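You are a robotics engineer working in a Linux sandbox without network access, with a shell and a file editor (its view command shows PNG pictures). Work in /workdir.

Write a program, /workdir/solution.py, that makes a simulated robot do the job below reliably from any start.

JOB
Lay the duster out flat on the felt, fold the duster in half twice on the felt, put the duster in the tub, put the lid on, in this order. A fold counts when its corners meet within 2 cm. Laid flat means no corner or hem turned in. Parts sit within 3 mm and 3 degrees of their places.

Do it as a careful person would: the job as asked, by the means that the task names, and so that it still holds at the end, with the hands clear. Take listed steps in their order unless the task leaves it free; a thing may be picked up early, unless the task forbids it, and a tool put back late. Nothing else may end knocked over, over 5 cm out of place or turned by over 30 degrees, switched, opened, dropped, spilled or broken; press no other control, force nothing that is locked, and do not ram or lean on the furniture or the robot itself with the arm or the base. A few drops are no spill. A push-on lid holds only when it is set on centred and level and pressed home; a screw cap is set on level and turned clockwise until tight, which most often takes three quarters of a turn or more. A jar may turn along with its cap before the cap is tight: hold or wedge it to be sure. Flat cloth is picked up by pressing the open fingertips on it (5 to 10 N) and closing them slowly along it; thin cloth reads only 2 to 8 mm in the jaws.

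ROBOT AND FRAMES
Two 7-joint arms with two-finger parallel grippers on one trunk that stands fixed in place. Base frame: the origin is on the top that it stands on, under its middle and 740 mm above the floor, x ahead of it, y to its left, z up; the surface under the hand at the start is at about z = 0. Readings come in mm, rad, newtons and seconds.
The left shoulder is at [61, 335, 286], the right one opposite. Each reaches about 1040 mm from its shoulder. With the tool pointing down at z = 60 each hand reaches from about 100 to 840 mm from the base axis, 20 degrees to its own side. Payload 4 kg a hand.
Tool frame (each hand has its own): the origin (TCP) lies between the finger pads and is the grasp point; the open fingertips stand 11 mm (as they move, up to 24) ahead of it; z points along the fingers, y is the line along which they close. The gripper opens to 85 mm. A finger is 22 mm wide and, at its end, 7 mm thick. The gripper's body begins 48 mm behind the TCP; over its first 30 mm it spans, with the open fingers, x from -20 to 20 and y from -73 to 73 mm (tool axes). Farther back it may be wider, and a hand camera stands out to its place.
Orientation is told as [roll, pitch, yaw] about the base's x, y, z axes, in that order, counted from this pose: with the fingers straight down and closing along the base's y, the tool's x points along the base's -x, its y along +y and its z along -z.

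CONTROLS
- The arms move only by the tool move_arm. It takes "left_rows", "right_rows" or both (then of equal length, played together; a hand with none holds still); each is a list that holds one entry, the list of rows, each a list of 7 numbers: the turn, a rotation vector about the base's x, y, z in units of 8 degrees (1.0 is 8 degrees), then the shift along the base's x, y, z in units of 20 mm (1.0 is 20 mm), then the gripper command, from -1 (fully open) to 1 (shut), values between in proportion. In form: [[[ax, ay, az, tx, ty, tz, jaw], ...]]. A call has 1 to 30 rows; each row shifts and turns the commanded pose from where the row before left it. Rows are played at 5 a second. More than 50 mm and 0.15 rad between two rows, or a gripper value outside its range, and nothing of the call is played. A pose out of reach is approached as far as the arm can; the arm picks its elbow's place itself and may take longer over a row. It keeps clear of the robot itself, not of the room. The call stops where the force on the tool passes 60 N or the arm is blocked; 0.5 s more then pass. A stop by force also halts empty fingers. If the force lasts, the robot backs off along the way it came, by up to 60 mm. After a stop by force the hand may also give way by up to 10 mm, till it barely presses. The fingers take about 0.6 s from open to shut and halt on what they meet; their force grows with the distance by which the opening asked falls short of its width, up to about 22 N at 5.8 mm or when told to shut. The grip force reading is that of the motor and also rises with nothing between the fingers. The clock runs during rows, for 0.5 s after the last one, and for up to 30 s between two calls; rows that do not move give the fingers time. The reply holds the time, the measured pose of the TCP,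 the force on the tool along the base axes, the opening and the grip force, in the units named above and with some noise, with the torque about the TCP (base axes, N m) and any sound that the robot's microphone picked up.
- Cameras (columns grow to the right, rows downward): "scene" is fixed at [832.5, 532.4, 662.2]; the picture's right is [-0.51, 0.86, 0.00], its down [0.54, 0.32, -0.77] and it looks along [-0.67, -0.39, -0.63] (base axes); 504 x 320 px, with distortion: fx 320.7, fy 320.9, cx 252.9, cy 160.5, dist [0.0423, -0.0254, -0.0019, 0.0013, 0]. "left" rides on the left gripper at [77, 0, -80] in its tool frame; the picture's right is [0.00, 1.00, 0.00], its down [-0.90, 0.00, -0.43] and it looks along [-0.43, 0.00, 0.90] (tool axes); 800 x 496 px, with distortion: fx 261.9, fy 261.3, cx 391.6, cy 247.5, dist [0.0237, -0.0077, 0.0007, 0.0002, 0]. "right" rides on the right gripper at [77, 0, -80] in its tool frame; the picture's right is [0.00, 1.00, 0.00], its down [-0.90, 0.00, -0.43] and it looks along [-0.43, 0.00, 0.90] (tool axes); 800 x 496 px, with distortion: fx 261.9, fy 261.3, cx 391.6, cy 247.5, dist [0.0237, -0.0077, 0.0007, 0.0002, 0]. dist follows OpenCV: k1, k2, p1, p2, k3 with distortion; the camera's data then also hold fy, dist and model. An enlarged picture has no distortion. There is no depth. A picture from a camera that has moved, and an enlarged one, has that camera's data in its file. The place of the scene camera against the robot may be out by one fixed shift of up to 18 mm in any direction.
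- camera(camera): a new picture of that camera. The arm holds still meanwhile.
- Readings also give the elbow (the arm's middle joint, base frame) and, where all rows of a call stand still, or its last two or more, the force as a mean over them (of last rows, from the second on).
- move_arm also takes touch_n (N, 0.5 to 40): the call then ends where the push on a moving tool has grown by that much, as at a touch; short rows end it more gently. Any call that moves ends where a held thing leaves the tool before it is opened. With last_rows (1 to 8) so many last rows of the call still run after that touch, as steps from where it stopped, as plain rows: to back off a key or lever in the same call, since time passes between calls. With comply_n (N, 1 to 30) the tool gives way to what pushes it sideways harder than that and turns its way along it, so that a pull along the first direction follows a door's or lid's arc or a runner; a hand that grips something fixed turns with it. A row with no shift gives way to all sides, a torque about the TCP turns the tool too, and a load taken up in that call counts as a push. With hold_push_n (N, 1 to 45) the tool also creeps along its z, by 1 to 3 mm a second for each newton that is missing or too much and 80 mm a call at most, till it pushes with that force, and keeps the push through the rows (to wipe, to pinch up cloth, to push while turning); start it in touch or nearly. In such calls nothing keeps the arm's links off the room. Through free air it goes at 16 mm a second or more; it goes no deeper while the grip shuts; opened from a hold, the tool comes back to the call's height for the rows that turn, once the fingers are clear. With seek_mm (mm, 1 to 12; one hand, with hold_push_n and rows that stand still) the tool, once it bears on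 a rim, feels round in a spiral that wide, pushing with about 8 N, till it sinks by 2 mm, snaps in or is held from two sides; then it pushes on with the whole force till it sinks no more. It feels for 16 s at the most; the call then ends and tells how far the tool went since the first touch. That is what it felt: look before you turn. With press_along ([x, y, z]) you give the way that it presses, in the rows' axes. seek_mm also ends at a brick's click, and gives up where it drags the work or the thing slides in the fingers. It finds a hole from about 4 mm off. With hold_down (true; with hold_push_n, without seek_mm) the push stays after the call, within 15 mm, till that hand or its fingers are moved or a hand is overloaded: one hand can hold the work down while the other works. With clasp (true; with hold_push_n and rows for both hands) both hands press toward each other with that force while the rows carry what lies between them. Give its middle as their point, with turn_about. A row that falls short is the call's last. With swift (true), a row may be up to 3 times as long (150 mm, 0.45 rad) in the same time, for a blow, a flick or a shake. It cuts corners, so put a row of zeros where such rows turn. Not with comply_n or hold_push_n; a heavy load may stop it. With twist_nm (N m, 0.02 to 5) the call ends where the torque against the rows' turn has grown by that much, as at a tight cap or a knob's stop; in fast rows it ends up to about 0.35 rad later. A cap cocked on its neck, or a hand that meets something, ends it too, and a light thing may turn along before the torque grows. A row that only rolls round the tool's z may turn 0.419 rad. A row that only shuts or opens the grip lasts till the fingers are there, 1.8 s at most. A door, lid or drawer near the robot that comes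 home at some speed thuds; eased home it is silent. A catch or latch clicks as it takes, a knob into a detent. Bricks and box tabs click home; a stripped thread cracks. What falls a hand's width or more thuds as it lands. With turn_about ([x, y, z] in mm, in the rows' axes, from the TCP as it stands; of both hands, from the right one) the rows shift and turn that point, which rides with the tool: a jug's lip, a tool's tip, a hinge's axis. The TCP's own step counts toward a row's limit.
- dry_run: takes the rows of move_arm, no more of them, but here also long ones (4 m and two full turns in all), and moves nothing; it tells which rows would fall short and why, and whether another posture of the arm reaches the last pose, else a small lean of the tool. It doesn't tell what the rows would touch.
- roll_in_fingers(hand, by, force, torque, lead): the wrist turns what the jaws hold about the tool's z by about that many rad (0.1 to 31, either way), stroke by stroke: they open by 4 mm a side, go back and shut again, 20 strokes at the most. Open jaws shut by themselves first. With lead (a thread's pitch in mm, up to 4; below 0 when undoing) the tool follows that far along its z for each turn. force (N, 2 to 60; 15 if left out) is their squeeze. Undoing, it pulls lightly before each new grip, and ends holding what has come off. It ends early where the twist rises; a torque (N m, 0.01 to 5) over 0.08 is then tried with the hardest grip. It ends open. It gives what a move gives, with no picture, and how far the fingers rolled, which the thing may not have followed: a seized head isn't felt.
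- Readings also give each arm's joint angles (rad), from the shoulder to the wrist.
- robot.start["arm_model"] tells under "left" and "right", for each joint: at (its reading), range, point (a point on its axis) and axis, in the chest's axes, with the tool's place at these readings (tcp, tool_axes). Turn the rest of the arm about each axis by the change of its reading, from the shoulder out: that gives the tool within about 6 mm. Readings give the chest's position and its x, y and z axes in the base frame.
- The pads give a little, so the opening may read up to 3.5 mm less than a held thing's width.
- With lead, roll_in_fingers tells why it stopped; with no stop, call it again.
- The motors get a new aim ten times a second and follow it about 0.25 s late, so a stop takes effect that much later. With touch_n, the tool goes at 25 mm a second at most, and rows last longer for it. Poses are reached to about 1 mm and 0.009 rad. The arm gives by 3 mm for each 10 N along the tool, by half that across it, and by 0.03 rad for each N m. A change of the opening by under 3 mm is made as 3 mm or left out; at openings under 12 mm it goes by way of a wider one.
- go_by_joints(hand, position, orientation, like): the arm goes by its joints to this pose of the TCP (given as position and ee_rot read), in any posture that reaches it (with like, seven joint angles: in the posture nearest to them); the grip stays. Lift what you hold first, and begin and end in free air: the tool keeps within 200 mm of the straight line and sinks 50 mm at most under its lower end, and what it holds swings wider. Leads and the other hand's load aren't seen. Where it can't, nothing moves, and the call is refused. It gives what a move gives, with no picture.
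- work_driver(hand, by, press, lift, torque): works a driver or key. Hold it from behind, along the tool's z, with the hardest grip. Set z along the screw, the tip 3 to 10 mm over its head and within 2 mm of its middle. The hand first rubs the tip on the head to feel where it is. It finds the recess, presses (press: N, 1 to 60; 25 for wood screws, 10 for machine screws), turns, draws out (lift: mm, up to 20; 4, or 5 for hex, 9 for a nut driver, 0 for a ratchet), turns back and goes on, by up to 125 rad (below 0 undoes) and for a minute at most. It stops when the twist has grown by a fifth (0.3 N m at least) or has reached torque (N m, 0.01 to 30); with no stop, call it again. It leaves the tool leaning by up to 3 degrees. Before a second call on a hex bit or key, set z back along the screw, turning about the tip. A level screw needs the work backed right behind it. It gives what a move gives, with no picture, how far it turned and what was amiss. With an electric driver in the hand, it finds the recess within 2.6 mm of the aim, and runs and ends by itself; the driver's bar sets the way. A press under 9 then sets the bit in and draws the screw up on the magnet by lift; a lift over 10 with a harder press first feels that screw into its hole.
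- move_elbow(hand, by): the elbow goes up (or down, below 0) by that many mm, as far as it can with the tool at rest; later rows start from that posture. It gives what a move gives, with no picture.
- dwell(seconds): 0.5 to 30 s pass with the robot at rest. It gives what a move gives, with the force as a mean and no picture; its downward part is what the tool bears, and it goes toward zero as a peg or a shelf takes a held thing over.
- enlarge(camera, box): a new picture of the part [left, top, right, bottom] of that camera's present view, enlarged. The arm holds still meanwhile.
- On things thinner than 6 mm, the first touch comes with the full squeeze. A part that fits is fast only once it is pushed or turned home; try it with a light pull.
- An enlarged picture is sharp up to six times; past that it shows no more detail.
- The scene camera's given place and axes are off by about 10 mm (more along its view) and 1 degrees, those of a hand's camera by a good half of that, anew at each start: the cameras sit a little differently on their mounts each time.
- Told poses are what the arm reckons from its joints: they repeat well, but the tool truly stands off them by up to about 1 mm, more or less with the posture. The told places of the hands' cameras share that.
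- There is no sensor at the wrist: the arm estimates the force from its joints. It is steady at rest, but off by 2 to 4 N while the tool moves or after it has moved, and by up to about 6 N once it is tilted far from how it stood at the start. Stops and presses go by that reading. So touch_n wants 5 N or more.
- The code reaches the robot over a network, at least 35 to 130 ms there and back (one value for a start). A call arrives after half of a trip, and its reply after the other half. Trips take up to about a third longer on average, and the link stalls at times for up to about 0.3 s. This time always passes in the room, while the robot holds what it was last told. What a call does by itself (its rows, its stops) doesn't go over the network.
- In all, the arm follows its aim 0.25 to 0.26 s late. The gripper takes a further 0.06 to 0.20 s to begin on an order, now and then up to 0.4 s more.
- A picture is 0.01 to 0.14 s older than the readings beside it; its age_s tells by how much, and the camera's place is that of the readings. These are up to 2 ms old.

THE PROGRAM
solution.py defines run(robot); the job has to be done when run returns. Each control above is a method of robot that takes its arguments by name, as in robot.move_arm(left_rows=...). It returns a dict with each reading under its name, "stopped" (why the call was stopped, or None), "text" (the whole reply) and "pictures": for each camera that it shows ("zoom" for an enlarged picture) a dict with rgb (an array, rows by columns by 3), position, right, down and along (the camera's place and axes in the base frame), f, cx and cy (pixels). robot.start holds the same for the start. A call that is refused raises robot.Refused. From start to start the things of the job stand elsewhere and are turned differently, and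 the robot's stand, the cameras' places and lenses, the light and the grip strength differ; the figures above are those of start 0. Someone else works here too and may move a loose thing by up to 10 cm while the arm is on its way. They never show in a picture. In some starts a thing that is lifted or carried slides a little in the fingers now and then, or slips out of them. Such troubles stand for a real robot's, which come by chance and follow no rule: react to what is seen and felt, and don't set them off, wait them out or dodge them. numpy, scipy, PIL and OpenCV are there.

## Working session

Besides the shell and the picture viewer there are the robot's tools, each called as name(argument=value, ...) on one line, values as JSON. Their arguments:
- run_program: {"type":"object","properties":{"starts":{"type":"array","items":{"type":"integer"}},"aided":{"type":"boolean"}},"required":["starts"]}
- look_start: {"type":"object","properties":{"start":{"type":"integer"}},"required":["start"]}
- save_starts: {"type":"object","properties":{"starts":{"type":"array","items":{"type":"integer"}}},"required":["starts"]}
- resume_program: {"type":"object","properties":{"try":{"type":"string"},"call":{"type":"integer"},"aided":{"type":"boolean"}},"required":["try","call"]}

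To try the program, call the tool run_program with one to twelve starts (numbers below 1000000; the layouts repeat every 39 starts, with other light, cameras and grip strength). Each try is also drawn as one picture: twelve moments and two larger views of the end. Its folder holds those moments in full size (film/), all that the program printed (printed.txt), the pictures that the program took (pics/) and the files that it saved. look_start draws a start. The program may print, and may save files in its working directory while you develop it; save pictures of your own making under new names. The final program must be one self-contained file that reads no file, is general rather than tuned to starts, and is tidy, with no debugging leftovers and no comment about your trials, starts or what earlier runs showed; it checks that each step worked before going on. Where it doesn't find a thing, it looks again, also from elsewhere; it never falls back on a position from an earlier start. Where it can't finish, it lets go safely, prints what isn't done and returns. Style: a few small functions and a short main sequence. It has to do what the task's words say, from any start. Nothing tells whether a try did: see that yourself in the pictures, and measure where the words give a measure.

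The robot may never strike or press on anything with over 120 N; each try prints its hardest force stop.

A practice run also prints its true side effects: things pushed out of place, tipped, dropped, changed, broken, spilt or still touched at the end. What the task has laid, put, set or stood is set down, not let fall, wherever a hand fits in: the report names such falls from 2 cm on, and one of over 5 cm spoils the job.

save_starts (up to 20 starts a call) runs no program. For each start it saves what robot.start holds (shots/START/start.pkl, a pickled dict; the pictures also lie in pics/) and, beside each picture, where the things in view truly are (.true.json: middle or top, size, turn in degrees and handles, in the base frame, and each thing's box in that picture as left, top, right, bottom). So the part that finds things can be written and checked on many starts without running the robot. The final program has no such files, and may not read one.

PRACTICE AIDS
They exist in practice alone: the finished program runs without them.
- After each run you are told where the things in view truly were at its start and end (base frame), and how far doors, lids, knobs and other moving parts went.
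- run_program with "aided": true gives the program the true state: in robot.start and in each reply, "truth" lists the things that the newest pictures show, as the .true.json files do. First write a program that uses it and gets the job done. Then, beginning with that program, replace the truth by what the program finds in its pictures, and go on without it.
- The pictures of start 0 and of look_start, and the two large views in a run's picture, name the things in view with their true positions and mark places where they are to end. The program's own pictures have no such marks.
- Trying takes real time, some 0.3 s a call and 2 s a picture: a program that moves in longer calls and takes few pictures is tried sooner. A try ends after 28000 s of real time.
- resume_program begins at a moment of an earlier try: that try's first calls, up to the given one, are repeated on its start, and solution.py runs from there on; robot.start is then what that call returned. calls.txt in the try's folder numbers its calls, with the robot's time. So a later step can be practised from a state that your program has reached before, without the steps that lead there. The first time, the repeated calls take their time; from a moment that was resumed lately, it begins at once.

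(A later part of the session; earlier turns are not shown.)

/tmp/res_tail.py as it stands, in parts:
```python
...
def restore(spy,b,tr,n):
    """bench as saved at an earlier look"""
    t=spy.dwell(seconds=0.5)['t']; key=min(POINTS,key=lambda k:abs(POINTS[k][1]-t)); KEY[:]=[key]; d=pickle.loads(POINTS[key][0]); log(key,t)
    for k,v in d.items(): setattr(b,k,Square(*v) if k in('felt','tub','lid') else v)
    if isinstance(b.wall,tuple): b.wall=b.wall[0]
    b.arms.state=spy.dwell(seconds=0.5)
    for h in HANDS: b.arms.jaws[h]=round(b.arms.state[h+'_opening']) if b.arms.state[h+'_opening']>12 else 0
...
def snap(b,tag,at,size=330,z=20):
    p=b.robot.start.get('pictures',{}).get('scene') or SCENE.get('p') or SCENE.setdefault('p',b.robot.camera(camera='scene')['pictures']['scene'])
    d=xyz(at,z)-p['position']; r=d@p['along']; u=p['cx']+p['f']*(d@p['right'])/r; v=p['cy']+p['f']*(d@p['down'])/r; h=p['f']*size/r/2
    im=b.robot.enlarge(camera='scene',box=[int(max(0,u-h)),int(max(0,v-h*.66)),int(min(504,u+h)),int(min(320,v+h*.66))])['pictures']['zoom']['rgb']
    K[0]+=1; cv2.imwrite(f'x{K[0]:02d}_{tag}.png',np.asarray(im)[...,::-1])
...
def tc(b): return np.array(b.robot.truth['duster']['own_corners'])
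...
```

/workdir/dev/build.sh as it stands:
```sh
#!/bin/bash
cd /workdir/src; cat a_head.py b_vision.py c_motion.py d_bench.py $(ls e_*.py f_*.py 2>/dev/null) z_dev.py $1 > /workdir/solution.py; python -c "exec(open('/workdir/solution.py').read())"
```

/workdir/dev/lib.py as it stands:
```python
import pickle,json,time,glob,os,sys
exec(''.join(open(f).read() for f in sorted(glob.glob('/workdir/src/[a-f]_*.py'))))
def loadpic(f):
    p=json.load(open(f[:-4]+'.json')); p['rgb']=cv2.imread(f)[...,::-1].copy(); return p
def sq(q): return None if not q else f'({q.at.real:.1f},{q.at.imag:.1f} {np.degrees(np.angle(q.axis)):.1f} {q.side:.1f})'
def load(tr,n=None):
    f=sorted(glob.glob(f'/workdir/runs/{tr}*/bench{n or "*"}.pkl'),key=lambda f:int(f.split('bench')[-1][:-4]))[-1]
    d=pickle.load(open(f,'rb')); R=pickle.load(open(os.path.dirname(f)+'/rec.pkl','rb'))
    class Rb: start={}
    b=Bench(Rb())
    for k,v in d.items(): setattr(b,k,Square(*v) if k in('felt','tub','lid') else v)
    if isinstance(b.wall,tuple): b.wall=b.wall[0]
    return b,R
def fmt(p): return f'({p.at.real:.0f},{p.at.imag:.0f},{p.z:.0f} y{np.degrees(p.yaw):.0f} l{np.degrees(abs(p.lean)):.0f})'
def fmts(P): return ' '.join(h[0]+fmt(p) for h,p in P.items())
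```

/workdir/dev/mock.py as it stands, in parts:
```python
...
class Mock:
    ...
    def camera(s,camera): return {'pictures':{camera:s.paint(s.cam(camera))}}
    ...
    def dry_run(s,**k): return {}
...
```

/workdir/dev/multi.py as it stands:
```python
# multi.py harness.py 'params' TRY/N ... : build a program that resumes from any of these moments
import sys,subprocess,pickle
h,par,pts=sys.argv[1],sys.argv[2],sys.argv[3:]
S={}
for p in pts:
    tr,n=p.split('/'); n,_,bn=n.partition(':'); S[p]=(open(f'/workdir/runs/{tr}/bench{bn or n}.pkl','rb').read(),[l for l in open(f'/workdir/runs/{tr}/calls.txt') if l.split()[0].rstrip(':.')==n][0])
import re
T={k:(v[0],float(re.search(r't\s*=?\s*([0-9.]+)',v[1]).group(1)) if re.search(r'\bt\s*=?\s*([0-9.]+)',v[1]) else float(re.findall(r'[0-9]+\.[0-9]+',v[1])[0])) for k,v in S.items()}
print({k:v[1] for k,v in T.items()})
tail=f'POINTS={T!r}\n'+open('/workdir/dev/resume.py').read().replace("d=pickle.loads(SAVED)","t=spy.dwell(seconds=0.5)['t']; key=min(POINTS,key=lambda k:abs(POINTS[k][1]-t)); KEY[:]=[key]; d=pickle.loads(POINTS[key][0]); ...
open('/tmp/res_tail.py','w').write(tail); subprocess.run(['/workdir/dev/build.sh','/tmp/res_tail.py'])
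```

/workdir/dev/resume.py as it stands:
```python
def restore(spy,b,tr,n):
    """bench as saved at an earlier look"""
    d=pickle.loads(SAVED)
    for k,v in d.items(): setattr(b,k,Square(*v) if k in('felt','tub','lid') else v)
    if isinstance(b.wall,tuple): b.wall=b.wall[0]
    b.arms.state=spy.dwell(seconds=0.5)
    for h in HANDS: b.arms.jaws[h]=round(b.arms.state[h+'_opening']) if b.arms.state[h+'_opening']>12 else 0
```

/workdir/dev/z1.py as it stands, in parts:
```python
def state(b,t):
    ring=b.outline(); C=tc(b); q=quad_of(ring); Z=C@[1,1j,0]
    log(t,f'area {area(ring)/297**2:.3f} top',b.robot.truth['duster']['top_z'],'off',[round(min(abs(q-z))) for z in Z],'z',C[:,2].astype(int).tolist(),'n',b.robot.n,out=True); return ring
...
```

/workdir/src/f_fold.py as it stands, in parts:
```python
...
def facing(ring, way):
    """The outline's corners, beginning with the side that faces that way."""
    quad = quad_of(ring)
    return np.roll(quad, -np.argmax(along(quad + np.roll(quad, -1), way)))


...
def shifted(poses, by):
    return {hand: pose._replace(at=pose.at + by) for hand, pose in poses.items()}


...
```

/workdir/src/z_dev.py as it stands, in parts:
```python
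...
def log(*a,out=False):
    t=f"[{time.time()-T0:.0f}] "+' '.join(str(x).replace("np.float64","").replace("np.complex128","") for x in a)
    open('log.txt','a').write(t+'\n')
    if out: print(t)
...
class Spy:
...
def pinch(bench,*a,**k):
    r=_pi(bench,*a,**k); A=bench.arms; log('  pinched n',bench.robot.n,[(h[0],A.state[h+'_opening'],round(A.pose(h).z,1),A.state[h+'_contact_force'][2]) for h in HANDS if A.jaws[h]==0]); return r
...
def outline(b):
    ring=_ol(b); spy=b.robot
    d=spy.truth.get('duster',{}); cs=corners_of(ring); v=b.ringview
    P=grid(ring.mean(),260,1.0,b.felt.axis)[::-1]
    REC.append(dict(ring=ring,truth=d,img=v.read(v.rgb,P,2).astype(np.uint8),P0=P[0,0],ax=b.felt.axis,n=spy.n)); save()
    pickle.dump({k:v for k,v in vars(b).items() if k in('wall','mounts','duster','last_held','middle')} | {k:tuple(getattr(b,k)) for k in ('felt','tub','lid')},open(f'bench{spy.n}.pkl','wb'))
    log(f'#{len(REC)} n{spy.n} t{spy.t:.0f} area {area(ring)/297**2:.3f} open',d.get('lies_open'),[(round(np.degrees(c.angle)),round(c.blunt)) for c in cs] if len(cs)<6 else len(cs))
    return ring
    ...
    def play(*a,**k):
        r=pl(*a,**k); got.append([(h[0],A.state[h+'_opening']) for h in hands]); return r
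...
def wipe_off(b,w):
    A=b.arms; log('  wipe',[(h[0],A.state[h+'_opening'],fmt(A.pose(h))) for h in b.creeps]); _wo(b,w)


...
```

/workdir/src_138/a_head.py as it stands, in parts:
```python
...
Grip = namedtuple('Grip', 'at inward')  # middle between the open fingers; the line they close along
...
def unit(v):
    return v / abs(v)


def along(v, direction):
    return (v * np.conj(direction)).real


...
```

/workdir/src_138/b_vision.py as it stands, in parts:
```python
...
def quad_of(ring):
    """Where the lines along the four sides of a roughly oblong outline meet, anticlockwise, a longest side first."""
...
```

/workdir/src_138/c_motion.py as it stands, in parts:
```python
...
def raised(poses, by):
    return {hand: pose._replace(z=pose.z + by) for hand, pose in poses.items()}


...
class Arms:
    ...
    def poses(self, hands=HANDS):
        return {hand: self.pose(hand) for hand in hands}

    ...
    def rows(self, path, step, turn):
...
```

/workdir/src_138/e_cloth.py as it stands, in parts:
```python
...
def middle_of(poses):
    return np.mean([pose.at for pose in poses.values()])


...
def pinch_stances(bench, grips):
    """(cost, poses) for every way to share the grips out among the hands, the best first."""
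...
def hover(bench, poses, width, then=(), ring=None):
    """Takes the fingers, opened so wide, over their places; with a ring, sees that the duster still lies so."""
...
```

View /workdir/view/m.png

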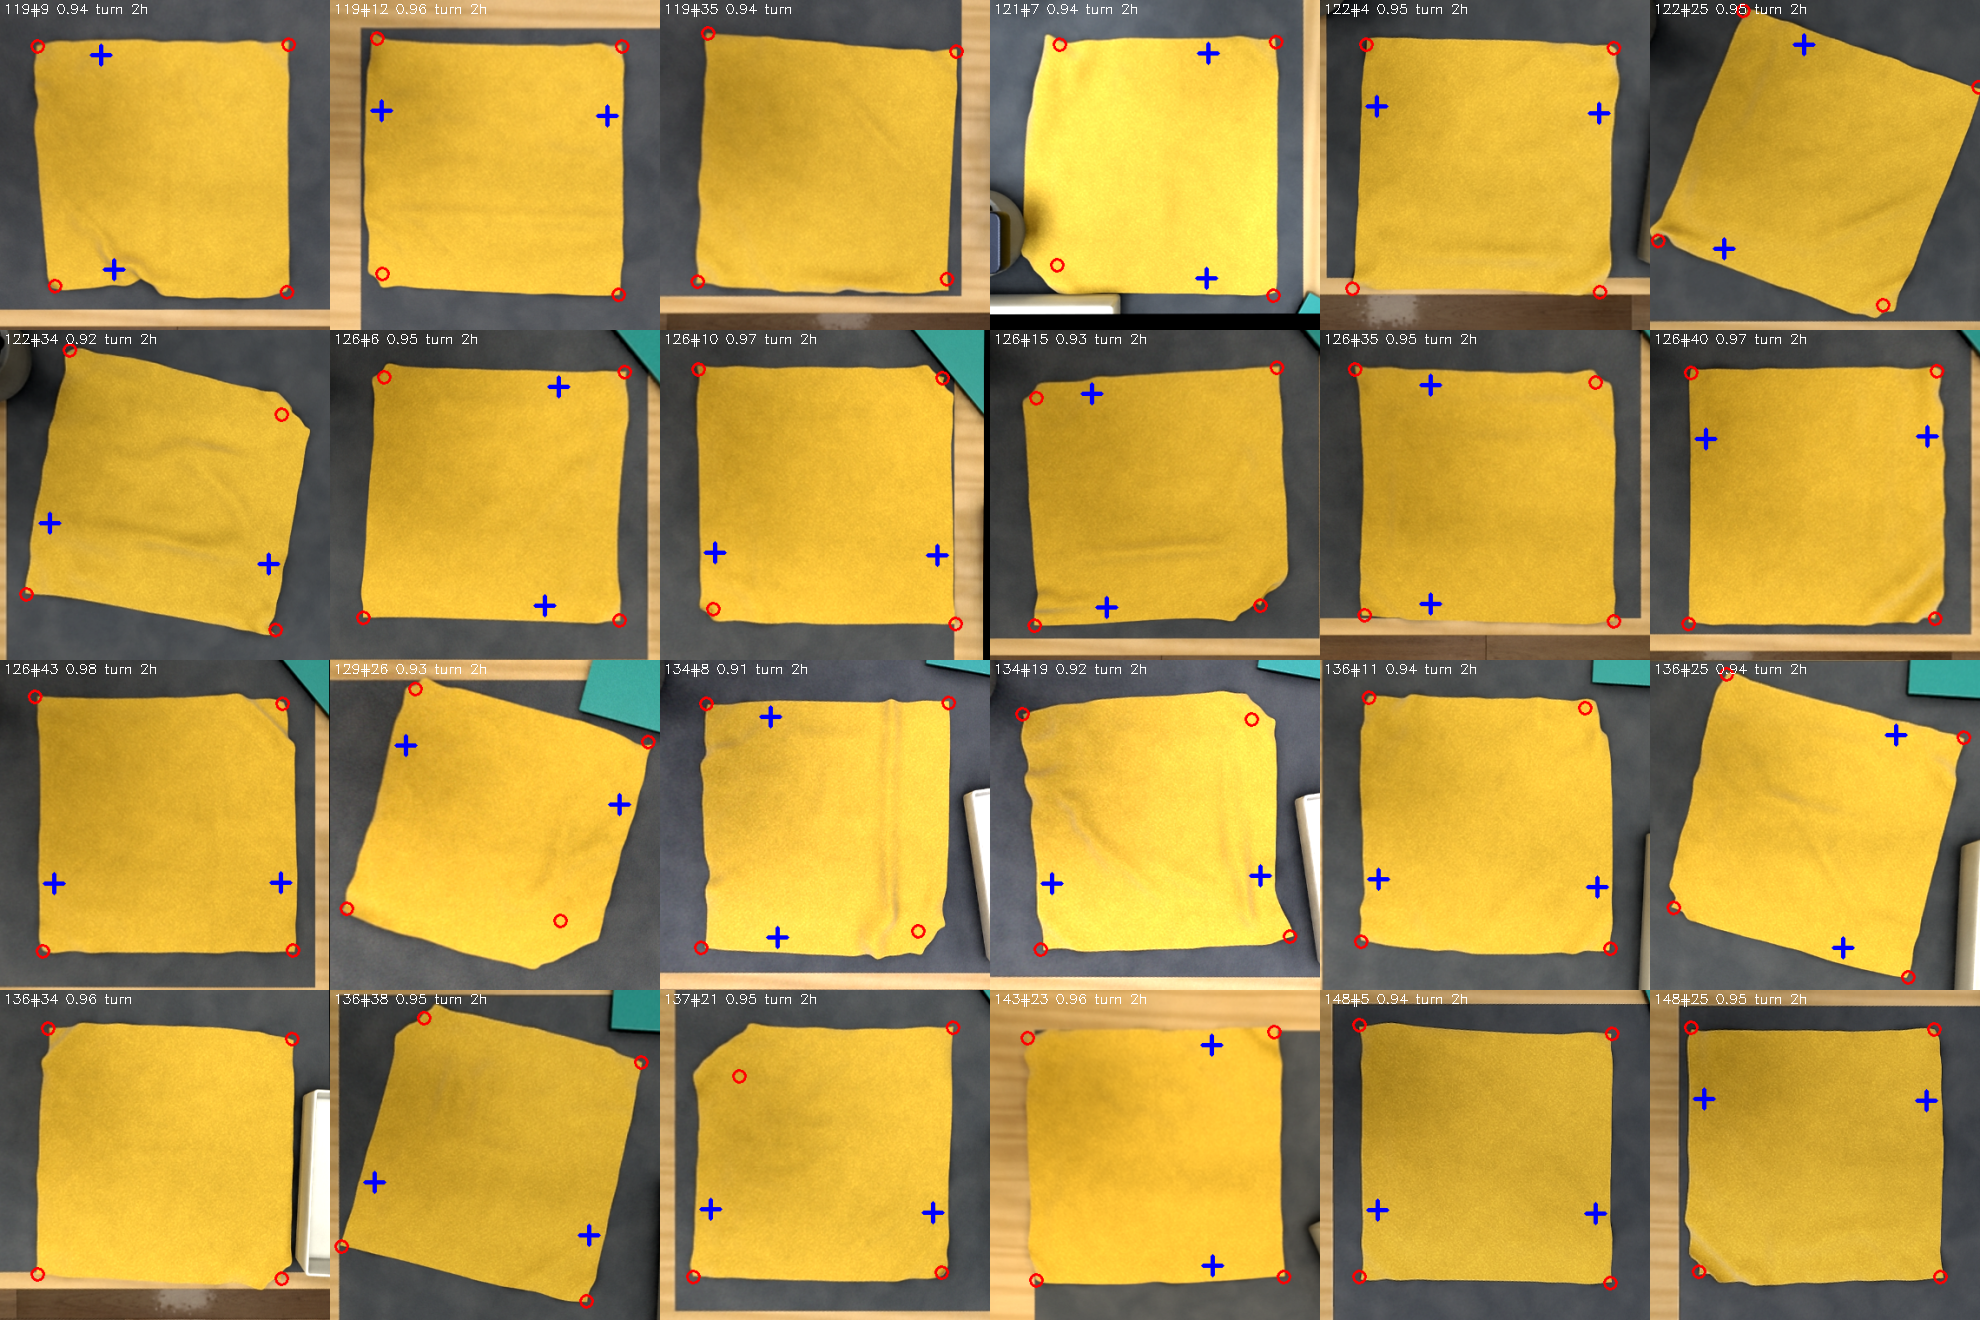

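```bash
cd /workdir; grep -h "get there" runs/138_start{121,134,124}/log.txt | grep hitch: | sed -E 's/left_contact.*left_joint angles/ LJ/; s/right_contact.*right_joint angles/ RJ/' | cut -c1-620 | head -14
```

```text
[497] hitch: the right hand did not get there: None ['sweep_corners', 'sweep_out', 'sweep_out', 'follow'] 172 t: 329.6 | left_position: [440.7, 335.2, 253.9] | left_ee_rot: [-0.002, -0.003, 3.139] |  LJ: [-0.077, 0.234, -0.079, 1.77, 0.023, 1.143, -0.007] | left_elbow: [156.9, 343.0, 694.9] | right_position: [84.1, -1.3, 27.0] | right_ee_rot: [-0.035, 0.361, -0.761] |  RJ: [0.782, 0.702, -0.52, 2.382, -0.695, 0.037, 1.901] | right_elbow: [255.0, -145.0, 609.1] | right hand out of reach, approached as far as the arm can: row 1 (row 1: the arm would meet the robot's body; short by 16.0 mm and 0.0 rad) | right joint
[1017] hitch: the right hand did not get there: None ['sweep_corners', 'sweep_out', 'sweep_out', 'follow'] 343 t: 662.0 | left_position: [160.0, 702.2, 253.3] | left_ee_rot: [-0.002, 0.004, -1.836] |  LJ: [-0.728, 0.274, 0.745, 1.787, -0.202, 1.155, 0.23] | left_elbow: [143.2, 413.7, 689.9] | right_position: [82.0, 225.6, 57.6] | right_ee_rot: [-0.038, 0.237, -2.307] |  RJ: [1.709, 0.749, 0.166, 1.677, 0.044, 0.524, -0.796] | right_elbow: [26.0, -44.9, 593.0] | right hand out of reach, approached as far as the arm can: row 2 (row 2: the arm would meet the other arm; short by 10.0 mm and 0.0 rad) | right joints al
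[1052] hitch: the right hand did not get there: None ['sweep_corners', 'sweep_out', 'sweep_out', 'follow'] 358 t: 690.1 | left_position: [391.4, 525.3, 254.7] | left_ee_rot: [0.0, -0.005, -2.623] |  LJ: [-0.281, 0.241, 0.319, 1.766, -0.082, 1.154, 0.108] | left_elbow: [156.9, 364.2, 694.0] | right_position: [43.1, 256.4, 48.5] | right_ee_rot: [0.045, -0.363, 0.857] |  RJ: [1.648, 0.803, -0.126, 1.655, 0.717, 0.52, 1.684] | right_elbow: [42.1, -28.1, 579.0] | right hand out of reach, approached as far as the arm can: row 2 (row 2: the arm would meet the robot's body; short by 22.0 mm and 0.0 rad) | right joints al
[1141] hitch: the left hand did not get there: stopped in row 15 (left hand): the arm was blocked (hand on the other arm); the commanded pose is now the measured one ['view_from', 'go', 'travel', 'follow'] 386 t: 747.5 | left_position: [346.7, 166.5, 214.6] | left_ee_rot: [0.074, 0.028, -3.049] |  LJ: [0.243, 0.136, -0.255, 2.047, -0.014, 0.899, -0.578] | left_elbow: [115.0, 322.0, 703.0] | right_position: [304.3, 91.5, 193.9] | right_ee_rot: [0.274, -0.107, -0.527] |  RJ: [1.1, 0.372, -0.028, 1.84, 0.218, 0.675, 1.353] | right_elbow: [134.0, -196.8, 678.1] | left joints allow a turn about the tool's z of: [5.061
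[1163] hitch: the right hand did not get there: None ['sweep_corners', 'sweep_out', 'sweep_out', 'follow'] 404 t: 777.9 | left_position: [159.0, 701.2, 253.6] | left_ee_rot: [0.004, 0.002, -1.838] |  LJ: [-0.822, 0.258, 0.627, 1.784, -0.169, 1.152, 0.197] | left_elbow: [131.0, 416.0, 692.0] | right_position: [87.7, 233.9, 34.5] | right_ee_rot: [-0.037, 0.242, -2.365] |  RJ: [1.688, 0.806, 0.136, 1.649, 0.113, 0.501, -0.916] | right_elbow: [30.0, -27.0, 577.0] | right hand out of reach, approached as far as the arm can: row 1 (row 1: the arm would meet the other arm; short by 11.0 mm and 0.0 rad) | right joints al
[1271] hitch: the right hand did not get there: None ['sweep_corners', 'sweep_out', 'sweep_out', 'follow'] 451 t: 858.1 | left_position: [61.0, 715.3, 252.6] | left_ee_rot: [-0.003, 0.002, -1.571] |  LJ: [-0.836, 0.319, 0.963, 1.791, -0.279, 1.176, 0.314] | left_elbow: [145.9, 437.0, 684.0] | right_position: [84.5, 216.7, 51.3] | right_ee_rot: [-0.04, 0.002, -2.323] |  RJ: [1.627, 0.822, 0.208, 1.501, -0.25, 0.819, -0.499] | right_elbow: [47.9, -21.0, 570.8] | right hand out of reach, approached as far as the arm can: row 2 (row 2: the arm would meet the other arm; short by 16.0 mm and 0.0 rad) | right joints all
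[1581] hitch: the left hand did not get there: stopped in row 3 (left hand): the arm was blocked (arm near the other arm); the commanded pose is now the measured one ['draw_down', 'wipe_off', 'wipe_off', 'follow'] 529 t: 976.4 | left_position: [363.9, 246.0, 61.7] | left_ee_rot: [-0.005, -0.113, 1.74] |  LJ: [0.08, 0.536, -0.377, 2.21, 0.562, 0.56, 0.487] | left_elbow: [273.1, 319.1, 648.9] | left hand out of reach, approached as far as the arm can: row 3 (row 3: the arm would meet the other arm; short by 13.0 mm and 0.0 rad) | right_position: [65.8, 219.5, 58.3] | right_ee_rot: [0.002, -0.005, 0.454] |  RJ: [1.3
[2212] hitch: the left hand did not get there: None ['draw_down', 'wipe_off', 'wipe_off', 'follow'] 712 t: 1268.9 | left_position: [338.3, 232.0, 46.7] | left_ee_rot: [0.0, -0.121, 2.368] |  LJ: [0.492, 0.538, 0.147, 2.239, -0.058, 0.482, 0.463] | left_elbow: [253.0, 232.9, 647.0] | right_position: [73.7, 233.6, 34.5] | right_ee_rot: [-0.002, 0.363, -2.012] |  RJ: [1.742, 0.773, 0.155, 1.798, 0.255, 0.267, -0.752] | right_elbow: [15.0, -39.0, 586.0] | right hand out of reach, approached as far as the arm can: row 1 (row 1: the arm would meet the other arm; short by 12.0 mm and 0.0 rad) | left joints allow a turn 
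[165] hitch: the right hand did not get there: None ['hover', 'go', 'travel', 'follow'] 60 t: 114.0 | left_position: [179.0, 28.1, 163.4] | left_ee_rot: [0.007, -0.005, -2.407] |  LJ: [1.173, 0.239, -0.021, 2.115, 0.005, 0.78, -1.93] | left_elbow: [103.9, 241.0, 695.1] | right_position: [401.0, -35.0, 162.7] | right_ee_rot: [0.002, -0.002, -0.899] |  RJ: [3.06, -1.019, 1.634, 1.744, 1.035, 1.428, 0.637] | right_elbow: [415.1, -346.9, 512.0] | right hand out of reach, approached as far as the arm can: row 2 (row 2: joint 1 at its end (1 is at the shoulder); short by 14.0 mm and 0.052 rad) | left joints allow a tur
[907] hitch: the left hand did not get there: None ['fold_and_stow', 'fold_again', 'fold_again', 'follow'] 343 t: 575.7 | left_position: [215.8, -73.1, 142.9] | left_ee_rot: [0.005, -0.002, 2.892] |  LJ: [0.84, 0.543, -0.518, 1.794, 0.33, 0.888, -1.257] | left_elbow: [208.0, 175.0, 648.0] | right_position: [88.1, -58.1, 147.8] | right_ee_rot: [0.005, -0.225, -0.258] |  RJ: [1.278, 0.272, -0.508, 2.227, 0.461, 0.831, 0.768] | right_elbow: [98.2, -225.9, 691.9] | right hand out of reach, approached as far as the arm can: row 3 (row 3: the arm would meet the robot's body; short by 18.0 mm and 0.0 rad) | left joints 
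[944] hitch: the left hand did not get there: stopped in row 9 (left hand): the arm was blocked (hand on the other arm); the commanded pose is now the measured one ['hover', 'go', 'travel', 'follow'] 356 t: 597.1 | left_position: [328.2, -89.1, 335.7] | left_ee_rot: [0.159, 0.196, 2.518] |  LJ: [0.489, 0.346, -0.653, 1.452, 0.166, 1.168, -0.494] | left_elbow: [186.0, 271.0, 683.0] | right_position: [195.9, -118.7, 257.4] | right_ee_rot: [0.206, 0.002, -2.124] |  RJ: [0.941, -0.044, -0.286, 2.094, 0.208, 1.14, -0.3] | right_elbow: [53.0, -349.9, 705.9] | left joints allow a turn about the tool's z of: [4.363, -2.7
[1673] hitch: the left hand did not get there: None ['draw_down', 'wipe_off', 'wipe_off', 'follow'] 554 t: 1002.9 | left_position: [77.1, 1.2, 24.2] | left_ee_rot: [-0.002, -0.6, 2.362] |  LJ: [1.192, 0.881, -0.112, 1.765, -0.222, 1.045, -0.342] | left_elbow: [184.8, 30.9, 553.9] | left hand out of reach, approached as far as the arm can: row 1 (row 1: the arm would meet the robot's body; short by 23.0 mm and 0.0 rad) | right_position: [271.3, -190.5, 47.5] | right_ee_rot: [-0.002, -0.358, 2.365] |  RJ: [0.33, 0.555, 0.159, 2.356, -0.742, 0.576, -0.269] | right_elbow: [273.1, -262.9, 642.9] | left joints allow a 
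[1861] hitch: the left hand did not get there: None ['fold_and_stow', 'fold_again', 'fold_again', 'follow'] 604 t: 1102.6 | left_position: [213.7, -55.4, 136.9] | left_ee_rot: [0.0, -0.002, 2.881] |  LJ: [1.047, 0.473, -0.195, 1.864, 0.12, 0.817, -1.044] | left_elbow: [160.1, 168.0, 661.0] | right_position: [98.7, -42.5, 142.2] | right_ee_rot: [0.0, -0.215, -0.26] |  RJ: [1.407, 0.286, -0.293, 2.199, 0.4, 0.792, 0.89] | right_elbow: [85.0, -215.0, 690.0] | right hand out of reach, approached as far as the arm can: row 4 (row 4: the arm would meet the robot's body; short by 17.0 mm and 0.0 rad) | left joints allow
[2010] hitch: the left hand did not get there: stopped in row 7 (left hand): the arm was blocked (hand on the other arm); the commanded pose is now the measured one ['view_from', 'go', 'travel', 'follow'] 632 t: 1149.6 | left_position: [141.3, 55.3, 182.8] | left_ee_rot: [0.077, 0.173, -2.503] |  LJ: [1.206, 0.157, -0.309, 2.175, 0.309, 0.871, -2.353] | left_elbow: [88.2, 272.1, 701.8] | right_position: [237.9, 1.4, 188.7] | right_ee_rot: [-0.023, 0.108, -2.119] |  RJ: [1.101, 0.236, 0.051, 2.019, -0.045, 0.778, 0.002] | right_elbow: [108.9, -244.0, 695.1] | left joints allow a turn about the tool's z of: [6.283,
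```

```bash
cd /workdir; grep -n "" runs/138_start124/log.txt | sed -n '1,75p' | cut -c1-200
```

```text
1:[49] 22 elbow left [25.9, 320.8, 705.0]
2:[51] #1 n23 t31 area 0.244 open 0.27 9
3:[76]   move V3 doubt 4.8 l(261,217,0 y-228 l15) r(131,176,0 y-114 l1) -> l(437,479,2 y-196 l1) r(350,374,2 y-81 l15) 25.0s
4:[86] 26 LONG move_arm 16.6
5:[90] 28 touch row 5 (left hand): 
6:[100]   pinched n 29 [('l', 2.9, (4.0), 8.2), ('r', 2.9, (1.7), 7.7)]
7:[105]   tried [('l', 2.9), ('r', 2.9)]
8:[105] hitch: there is no way to lay the duster from this hold ['fold_and_stow', 'flatten', 'spread', 'hang'] 30
9:[105] HITCH 30 there is no way to lay the duster from this hold
10:[117] #2 n38 t67 area 0.263 open 0.29 8
11:[120]   move V3 doubt 17.9 l(305,112,0 y-310 l0) -> l(635,185,2 y-315 l0) 3.3s
12:[131] 42 touch row 5 (left hand): 
13:[140]   pinched n 43 [('l', 1.3, (3.9), 7.2)]
14:[144]   tried [('l', 1.3)]
15:[163] 48 elbow left [228.9, 252.0, 664.0]
16:[170]   wipe [('l', 1.3, '(635,185,3 y-315 l0)')]
17:[182] 55 elbow left [206.9, 300.1, 679.2]
18:[183] #3 n56 t108 area 0.351 open 0.37 [(43, 24), (52, 14), (81, 5), (128, -9)]
19:[183]   move V3 doubt 3.9 l(474,339,0 y-64 l0) r(656,203,0 y-143 l21) -> l(476,504,2 y-164 l0) r(311,349,2 y-244 l7) 0.5s
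20:[189] 59 elbow left [279.9, 255.1, 637.1]
21:[193] 61 touch row 5 (right hand):
22:[203]   pinched n 62 [('l', 1.9, (1.5), 6.7), ('r', 4.5, (4.1), 8.1)]
23:[207]   tried [('l', 1.6), ('r', 2.6)]
24:[217] 65 STOP row 14 (left hand): the held thing left the tool; the commanded pose is now the measured 
25:[217] hitch: the duster slipped out of the fingers ['flatten', 'spread', 'hang', 'follow'] 65
26:[217] HITCH 65 the duster slipped out of the fingers
27:[230] 69 elbow left [298.9, 297.0, 630.8]
28:[247] 77 elbow left [211.0, 256.0, 672.0]
29:[250] #4 n81 t153 area 0.268 open 0.29 6
30:[252]   move V3 doubt 6.2 r(629,112,0 y-123 l7) l(542,323,0 y-152 l0) -> r(520,139,2 y-189 l0) l(677,304,2 y-218 l0) 1.5s
31:[256] 84 elbow left [314.9, 279.8, 618.0]
32:[270]   pinched n 87 [('l', 1.9, (1.3), 8.5), ('r', 1.9, (3.2), 6.8)]
33:[273]   tried [('r', 1.9), ('l', 1.9)]
34:[275] 89 dry left  row 7: the arm would meet the other arm; short by 32.0 mm an
35:[275] 89 dry right row 7: the arm would meet the other arm; short by 70.0 mm an
36:[275] hitch: there is no way to lay the duster from this hold ['fold_and_stow', 'flatten', 'spread', 'hang'] 89
37:[275] HITCH 89 there is no way to lay the duster from this hold
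38:[285] 97 elbow left [253.1, 266.9, 654.9]
39:[286] #5 n98 t183 area 0.260 open 0.28 6
40:[287]   move V3 doubt 2.1 l(492,288,0 y-101 l0) r(624,110,0 y-3 l14) -> l(470,507,2 y-182 l0) r(317,346,2 y-83 l7) 1.3s
41:[291] 101 elbow left [283.0, 236.1, 630.7]
42:[308]   pinched n 104 [('l', 6.4, (3.2), 7.8), ('r', 2.9, (4.3), 7.5)]
43:[312]   tried [('l', 3.2), ('r', 1.6)]
44:[337]   stretch 0 196->264 3.2 1.6
45:[339] 110 dry left  row 12: the arm would meet the other arm; short by 14.0 mm a
46:[339] 110 dry right row 12: the arm would meet the other arm; short by 10.0 mm a
47:[356] 114 elbow left [345.2, 288.2, 593.0]
48:[362]   wipe [('l', 3.2, '(520,488,5 y-182 l0)'), ('r', 1.6, '(337,297,2 y-83 l0)')]
49:[372] hitch: the left hand did not get there: None ['draw_down', 'wipe_off', 'wipe_off', 'follow'] 117 t: 223.1 | left_position: [521.8, 512.1, 44.4] | left_ee_rot: [-0.002, -0.002, 3.11] | left_co
50:[372] HITCH 117 the left hand did not get there: None
51:[377] 123 dry right row 1: the arm would meet the other arm; short by 80.0 mm an
52:[377] 124 dry right row 1: the arm would meet the other arm; short by 80.0 mm an
53:[378] 125 dry right row 1: the arm would meet the other arm; short by 80.0 mm an
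54:[379] 126 dry right row 1: the arm would meet the other arm; short by 80.0 mm an
55:[379] 127 dry right row 1: the arm would meet the other arm; short by 80.0 mm an
56:[380] 128 dry right row 1: the arm would meet the other arm; short by 80.0 mm an
57:[380] 129 dry right row 1: the arm would meet the other arm; short by 80.0 mm an
58:[381] 130 dry right row 1: the arm would meet the other arm; short by 80.0 mm an
59:[381] 131 dry right row 1: the arm would meet the other arm; short by 80.0 mm an
60:[385] 134 elbow left [203.9, 245.0, 672.0]
61:[388] 138 elbow left [193.1, 272.9, 681.1]
62:[389] #6 n139 t241 area 0.498 open 0.5 [(90, 4), (144, 1), (87, 5), (58, 12), (147, -2)]
63:[391]   move V3 doubt 4.2 l(336,347,0 y-83 l21) r(595,314,0 y-128 l28) -> l(484,521,2 y-210 l0) r(304,332,2 y-254 l21) 1.6s
64:[396] 142 elbow left [218.0, 225.1, 661.9]
65:[400] 144 touch row 5 (right hand):
66:[407]   pinched n 145 [('l', 2.6, (4.9), 9.9), ('r', 1.9, (6.1), 7.1)]
67:[410]   tried [('l', 2.6), ('r', 1.9)]
68:[432]   stretch 0 232->265 2.6 1.9
69:[450] 154 elbow left [334.9, 280.7, 600.9]
70:[457]   wipe [('l', 2.6, '(483,526,4 y-209 l0)'), ('r', 1.9, '(303,331,7 y-254 l21)')]
71:[476] 161 elbow left [179.0, 251.0, 682.1]
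72:[477] #7 n162 t294 area 0.774 open 0.78 [(116, 1), (91, 3), (60, 11), (128, -4)]
73:[480]   move V3 doubt 7.2 l(297,345,0 y-118 l21) r(506,245,0 y-156 l7) -> l(506,478,2 y-224 l0) r(351,306,2 y-263 l21) 3.4s
74:[488] 165 elbow left [304.9, 288.2, 626.1]
75:[502]   pinched n 168 [('l', 2.6, (4.4), 8.2), ('r', 1.9, (2.3), 7.7)]
```

```bash
cd /workdir; grep -rh "fall short" runs/*/printed.txt runs/*/log.txt runs/*/calls.txt 2>/dev/null | awk '{print length($0), $0}' | sort -n -r | awk 'NR%40==1' | head -8 | cut -c1-900; grep -m3 dry_run runs/138_start124/calls.txt | cut -c1-300; cat dev/mock.py | head -60; cat dev/chain.py
```

```text
1254 {'stopped': None, 'text': 'right hand would fall short: row 1 (row 1: the arm would meet the other arm; short by 75.0 mm and 0.0 rad; no clear posture reaches the last pose from here; it does with the tool turned by [0.524, -0.017, 0.0] rad about the base axes)', 'right hand would fall short': 'row 1 (row 1: the arm would meet the other arm; short by 75.0 mm and 0.0 rad; no clear posture reaches the last pose from here; it does with the tool turned by [0.524, -0.017, 0.0] rad about the base axes)', 'truth': [{'name': 'duster', 'centre': [480.0, 317.0, 5.0], 'corners': [[581.0, 312.0, 2.0], [491.0, 421.0, 11.0], [384.0, 328.0, 32.0], [461.0, 222.0, 12.0]], 'top_z': 32.0, 'own_corners': [[487.0, 223.0, 6.0], [468.0, 232.0, 4.0], [461.0, 222.0, 12.0], [466.0, 237.0, 1.0]], 'lies_open': 0.27}, {'name': 'felt', 'top': [474.0, 276.0, 0.0], 'size': [420.0, 420.0], 'yaw': 45.0}, {'name': 'd
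4 0.8 s dry_run
7 5.1 s dry_run
10 8.8 s dry_run
# kinematic stand-in robot with a painted table, to catch plain errors
import os,pickle,json,sys,numpy as np,cv2
from scipy.spatial.transform import Rotation as R
class Mock:
    class Refused(Exception): pass
    def __init__(s,n):
        s.start=pickle.load(open(f'/workdir/shots/{n}/start.pkl','rb')); s.st=dict(s.start); s.T={t['name']:t for t in json.load(open(f'/workdir/shots/{n}/pics/000_scene.true.json'))['things']}
        c=complex(*s.T['duster']['centre'][:2]); s.cloth=c+np.array([90,40+70j,-90+30j,-60-60j,30-70j]); s.lays=0; s.T={k:dict(v) for k,v in s.T.items()}
    def paint(s,p):
        H,W=p['rgb'].shape[:2]; v,u=np.mgrid[:H,:W]; d=((u-p['cx'])/p['f'])[...,None]*p['right']+((v-p['cy'])/p['f'])[...,None]*p['down']+p['along']
        def at(z): t=(z-p['position'][2])/np.minimum(d[...,2],-1e-3); return p['position'][0]+t*d[...,0]+1j*(p['position'][1]+t*d[...,1])
        def loc(n,z): t=s.T[n]; return (at(z)-complex(*t.get('top',t.get('centre'))[:2]))*np.exp(-1j*np.radians(t['yaw']))
        box=lambda q,h:(abs(q.real)<h)&(abs(q.imag)<h)
        im=np.zeros((H,W,3),np.uint8)+np.uint8([70,50,40]); q=loc('felt',0); im[(q.imag>-225)&(q.imag<540)&(abs(q.real)<800)]=200,165,113; im[box(q,210)]=98,99,100
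        a=at(2); m=np.ones((H,W),bool)
        for i in range(len(s.cloth)): m&=((a-s.cloth[i-1])/(s.cloth[i]-s.cloth[i-1])).imag>0
        im[m]=200,165,80; im[box(loc('tub lid',s.T['tub lid'].get('z',10)),96)]=50,150,140
        if 'z' not in s.T['tub lid']: im[box(loc('tub',50),95)]=225,225,222
        p=dict(p,rgb=cv2.GaussianBlur(im,(0,0),0.8)); p.pop('dist',None); return p
    def cam(s,c):
        p=dict(s.start['pictures'][c])
        if c!='scene':
            M=R.from_euler('xyz',s.st[c+'_ee_rot']).as_matrix()@np.diag([-1,1,-1])
            p.update(position=s.st[c+'_position']+M@[77,0,-80],right=M@[0,1,0],down=M@[-.9023,0,-.431],along=M@[-.431,0,.9023])
        return p
    def camera(s,camera): return {'pictures':{camera:s.paint(s.cam(camera))}}
    def enlarge(s,camera,box):
        p=s.cam(camera); k=800/(box[2]-box[0]); p.update(f=p['f']*k,fy=p['f']*k,cx=(p['cx']-box[0])*k,cy=(p['cy']-box[1])*k); return {'pictures':{'zoom':s.paint(p)}}
    def dry_run(s,**k): return {}
    def move_elbow(s,**k): return s.st
    def dwell(s,**k):
        s.st=dict(s.st,t=s.st['t']+30); s.n=getattr(s,'n',0)+1
        if s.n>int(os.environ.get('N',3)): raise SystemError('enough')
        return s.st
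    def move_arm(s,**k):
        s.st=st=dict(s.st); stop='touch_n' in k and len(k)==3 and st['left_position'][2]>200
        for h,sh,sg in (('left',61+335j,-1),('right',61-335j,1)):
            for r in k.get(h+'_rows',[[]])[0][:2 if stop else 99]:
                assert len(r)==7 and np.linalg.norm(r[3:6])*20<=50 and np.linalg.norm(r[:3])*np.radians(8)<=0.15 and abs(r[6])<=1,r
                st[h+'_position']=np.array(st[h+'_position'])+20*np.array(r[3:6]); rot=R.from_rotvec(np.radians(8)*np.array(r[:3]))*R.from_euler('xyz',st[h+'_ee_rot']); st[h+'_ee_rot']=rot.as_euler('xyz')
                was=st[h+'_opening']; st[h+'_opening']=max((1-r[6])*42.5,4.5); st[h+'_gripper_force']=20; st[h+'_contact_force']=[0,0,0]
                if was<5<st[h+'_opening'] and h==[x for x in ('left','right') if x+'_rows' in k][0]: s.lays+=1; s.laid()
            p=st[h+'_position']; b=np.angle(complex(*p[:2])-sh); j=list(st[h+'_joint angles']); j[6]=sg*np.angle(np.exp(1j*(st[h+'_ee_rot'][2]-b+np.pi))); st[h+'_joint angles']=j; st[h+'_elbow']=[sh.real,sh.imag,700]
        st['stopped']='touch' if stop else None; return st
    def laid(s):
        f=s.T['felt']; c=complex(*f['top'][:2]); a=np.exp(1j*np.radians(f['yaw'])); sqr=np.array([1+1j,-1+1j,-1-1j,1-1j])
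        shapes=[np.array([200,-20+90j,-200,-20-90j]),np.array([148+148j,-148+148j,-148-100j,-100-148j,148-148j]),148.5*sqr,148.5*sqr.real+74j*sqr.imag,74*sqr]
        s.cloth=c+a*(-40+shapes[min(s.lays-1,4)])
if __name__=='__main__':
    g={}; exec(compile(open('/workdir/solution.py').read(),'solution.py','exec'),g)
    import os; os.chdir('/tmp')
    for n in sys.argv[1:]: print('== start',n); g['run'](Mock(int(n)))
exec(open('/workdir/dev/lib.py').read())
from multiprocessing import Pool
def bench_of(n):
    T={}
    for f in glob.glob(f'/workdir/shots/{n}/pics/*.true.json'): T.update({t['name']:t for t in json.load(open(f))['things']})
    class Rb: start={}
    b=Bench(Rb()); S=lambda k,s:Square(complex(*T[k].get('top',T[k].get('centre'))[:2]),np.exp(1j*np.radians(T[k]['yaw'])),s)
    b.felt,b.tub,b.lid=S('felt',420),S('tub',190),S('tub lid',192)
    standing=np.array([MAST,*SHOULDER.values(),b.tub.at,b.lid.at])-b.felt.at
    b.wall=-min(b.felt.axis*QUARTERS,key=lambda way:along(standing,way).max()); plan_lays(b); return b
def box(m,way,l,w):
    q=m+way*np.array([l+1j*w,-l+1j*w,-l-1j*w,l-1j*w])/2
    return np.concatenate([np.linspace(a,c,int(abs(c-a)/2),endpoint=False) for a,c in zip(q,np.roll(q,-1))])
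class Stop(Exception): pass
G=globals(); _bf=best_fold; GOT=[]
def best_fold(b,holds,lay,spots):
    r=_bf(b,holds,lay,spots); sc=[c for c,m,w in spots if m==r[3] and w==r[4]][0]; GOT.append((r,sc,fold_cost(b,r[0],*r[1:],99)[0])); raise Stop
def one(n):
    t0=time.time(); b=bench_of(n); _,m,w=b.hem.spots[0]; out=dict(n=n,felt=b.felt,tub=b.tub,lid=b.lid,rings=[box(m,w,291,291)],txt=''); GOT.clear()
    try:
        try: fold_once(b,out['rings'][0])
        except Stop: pass
        (P,ahead,lay,m,w),sc,fc=GOT[-1]; out['txt']+=f'f1 {sc:.1f}+{fc:.1f} {time.time()-t0:.0f}s '; t0=time.time(); out['rings'].append(box(m,w,148,297))
        try: fold_again(b,out['rings'][1],-w)
        except Stop: pass
        (P,ahead,lay,m,w2),sc,fc=GOT[-1]; out['txt']+=f'f2 {sc:.1f}+{fc:.1f} {time.time()-t0:.0f}s turn {np.degrees(np.angle(w2/ahead)):.0f} '; out['rings'].append(box(m,w2,148,148)); f=-w*w2/ahead
        c,h,p,path=stowing_plan(b,m+74*(w2+f),f,w2,TUB_LEANS); out['txt']+=f'stow {c:.1f} {h}'
        if h: out['path']=[p]+path; out['txt']+=f' {fmt(p)} {fmt(path[-1])}'
    except Hitch as e: out['txt']+=str(e)
    return {k:tuple(v) if isinstance(v,Square) else [tuple(x) for x in v] if k=='path' else v for k,v in out.items()}
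if __name__=='__main__':
    R=Pool(os.cpu_count()).map(one,[int(x) for x in sys.argv[1:]] or range(39),1); W=np.full((5*260,8*250,3),255,np.uint8)
    for i,r in enumerate(R):
        print(r['n'],r['txt']); ox,oy=(i%8)*250,(i//8)*260; c0=r['felt'][0]
        def px(z): z=z-c0; return (int(ox+140-z.imag*0.3),int(oy+150-z.real*0.3))
        for k,col in(('felt',(120,120,120)),('tub',(0,0,255)),('lid',(150,150,0))):
            c,a,s=r[k]; cv2.polylines(W,[np.array([px(c+a*s/2*k) for k in(1+1j,-1+1j,-1-1j,1-1j)])],True,col,1)
        for ring,col in zip(r['rings'][1:],((0,200,255),(0,120,200))): cv2.polylines(W,[np.array([px(z) for z in ring])],True,col,1)
        if 'path' in r: cv2.polylines(W,[np.array([px(p[0]) for p in r['path']])],False,(255,0,0),2)
        cv2.putText(W,str(r['n']),(ox+5,oy+20),0,0.6,(0,0,0),2)
    cv2.imwrite('/workdir/view/m.png',W)
```

```bash
cd /workdir; bash dev/build.sh; time python dev/chain.py 1 4 7 8 20 25 0 5 2>&1 | grep -v "^\[" | cut -c1-200; python - <<'EOF'
import cv2,numpy as np
a=cv2.imread('/workdir/view/m.png')[:260]
ims=[cv2.resize(cv2.imread(f'/workdir/shots/{n}/pics/000_scene.png'),(500,317)) for n in (1,4,7,8)]
cv2.imwrite('/workdir/view/m.png',np.vstack([a,np.hstack(ims)]))
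EOF
python - <<'EOF'
import json,glob
for n in (1,4,7,8,20,25):
    T={}
    for f in glob.glob(f'/workdir/shots/{n}/pics/*.true.json'): T.update({t['name']:t for t in json.load(open(f))['things']})
    print(n,{k:(v.get('top',v.get('centre'))[:2],v.get('yaw')) for k,v in T.items() if k in('felt','tub','tub lid','duster')})
EOF
```

```text
1 f1 14.7+1.2 5s the hands do not reach to fold the duster
4 f1 1.5+0.6 8s f2 2.7+6.7 4s turn 0 stow 14.0 left (198,12,0 y-225 l2) (5,-214,14 y-225 l29)
7 f1 4.9+3.0 7s f2 3.1+1.5 3s turn 0 stow 3.6 left (427,348,0 y-120 l2) (818,509,14 y-261 l14)
8 f1 14.7+0.5 22s the hands do not reach to fold the duster
20 f1 3.8+1.4 11s f2 12.7+0.7 4s turn 0 stow 11.3 left (286,207,0 y-120 l34) (722,360,14 y-262 l0)
25 f1 4.9+0.8 12s f2 19.9+0.6 5s turn -30 stow 10.4 right (282,134,0 y-150 l2) (674,271,14 y-270 l29)
0 f1 5.1+2.4 12s f2 10.3+0.3 3s turn 30 stow 8.1 right (212,-10,0 y-30 l2) (605,166,14 y-277 l9)
5 f1 2.4+1.0 14s f2 8.1+0.4 3s turn -30 stow 7.5 right (250,101,0 y30 l21) (593,166,14 y-98 l11)
1 {'duster': ([-148.0, 120.0], None), 'felt': ([134.0, -191.0], -45.0), 'tub': ([278.0, -461.0], 129.0), 'tub lid': ([447.0, -245.0], -117.0)}
4 {'duster': ([242.0, 443.0], None), 'felt': ([160.0, 70.0], -90.0), 'tub': ([64.0, -166.0], 90.0), 'tub lid': ([413.0, -197.0], 152.0)}
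7 {'duster': ([235.0, 132.0], None), 'felt': ([544.0, 346.0], 45.0), 'tub': ([744.0, 489.0], 54.0), 'tub lid': ([565.0, 681.0], -139.0)}
8 {'duster': ([253.0, -220.0], None), 'felt': ([417.0, -474.0], -45.0), 'tub': ([603.0, -748.0], 51.0), 'tub lid': ([782.0, -469.0], -114.0)}
20 {'duster': ([150.0, -48.0], None), 'felt': ([403.0, 205.0], 45.0), 'tub': ([648.0, 342.0], 53.0), 'tub lid': ([413.0, 512.0], 80.0)}
25 {'duster': ([-18.0, -142.0], None), 'felt': ([332.0, 134.0], 45.0), 'tub': ([598.0, 263.0], 45.0), 'tub lid': ([341.0, 523.0], -158.0)}
real	1m8.059s
user	1m59.941s
sys	0m0.104s
```

View /workdir/view/m.png

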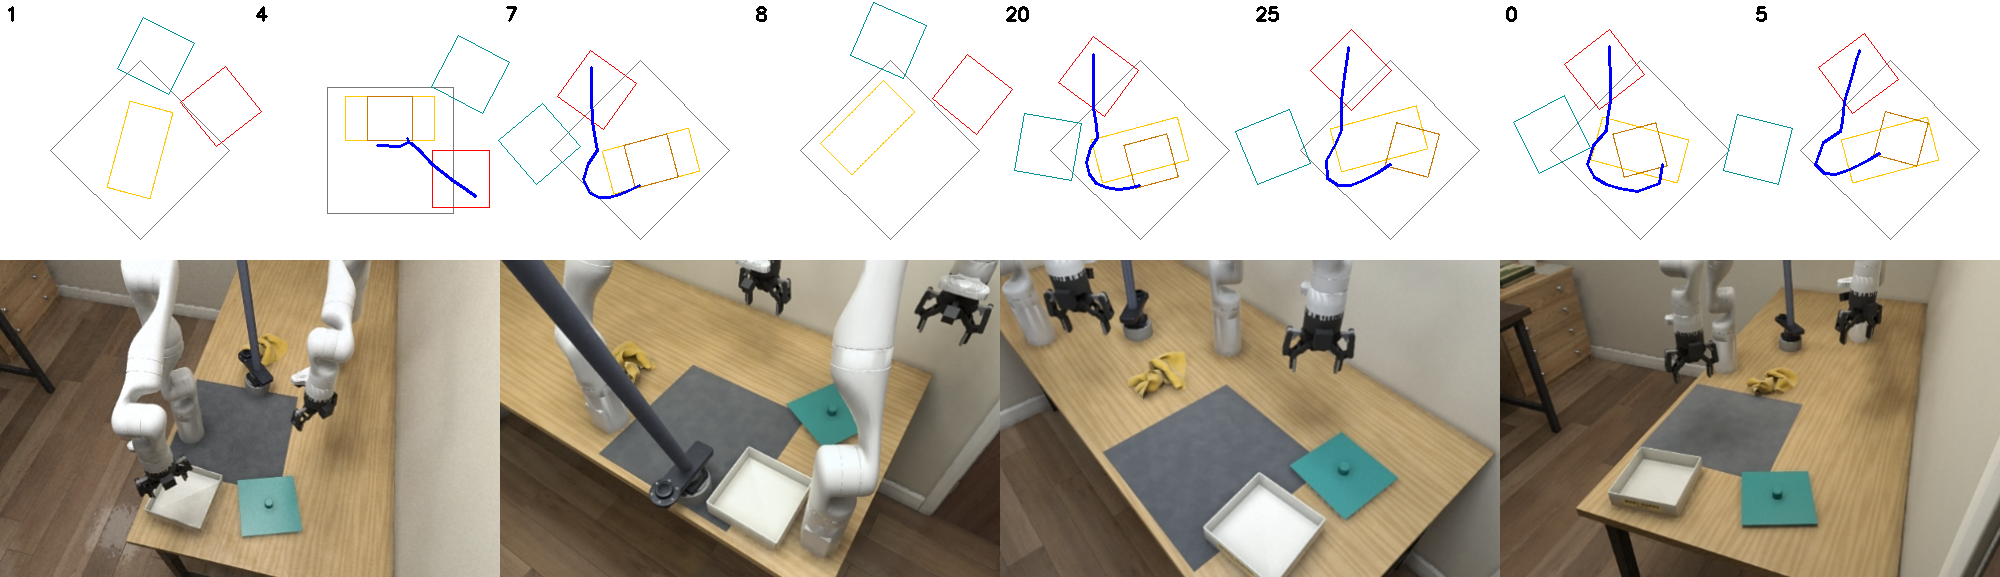

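```bash
cd /workdir; cat > dev/l2.py <<'EOF'
def longway(ring,b):
    q=quad_of(ring); C=(tc(b)@[1,1j,0]).mean(); ways=[-1j*unit(y-x) for x,y in zip(q,np.roll(q,-1))]
    return max(ways,key=lambda w:along(ring.mean()-C,w))
TESTS=[(36,24,4),(36,20,6),(40,30,4),(30,16,5)]
def test(spy,b):
    restore(spy,b,0,0); ring=b.outline(); A=b.arms; way=longway(ring,b)
    r=spy.dry_run(left_rows=[[[0,0,0,10,0,0,-1]]*4+[[0,0,0,-10,0,0,-1]]*4+[[0,0,0,0,-10,0,-1]]*6]); log({k:v for k,v in r.items() if k!='truth'},out=True)
    for depth,w,F in TESTS:
        q=facing(ring,-way); ins=[unit(unit(q[1]-q[0])+unit(q[3]-q[0])),unit(unit(q[0]-q[1])+unit(q[2]-q[1]))]
        P=pinch_stances(b,[Grip(c+depth*i,i) for c,i in zip(q,ins)])[0][1]
        hover(b,P,w)
        with suppress(Hitch):
            pinch(b,P,F); D=A.poses(); A.play(A.rows([shifted(raised(D,40),way*15),shifted(raised(D,70),way*35)],15,0.14)); spy.camera(camera='scene'); Q=tc(b); Z=Q@[1,1j,0]
            log(depth,w,F,[(h[0],A.state[h+'_opening'],sorted(int(Q[k,2]) for k in np.argsort(abs(Z-D[h].at))[:2])) for h in P],out=True)
            snap(b,'up',middle_of(D),420)
            A.play(A.rows([shifted(raised(D,40),-way*10),shifted(raised(D,10),-way*10),raised(D,2)],15,0.14)); wipe_off(b,w+4)
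        ring=b.outline()
EOF
python dev/multi.py l2.py "" 138_start119/87
```

```text
{'138_start119/87': 175.5}
```

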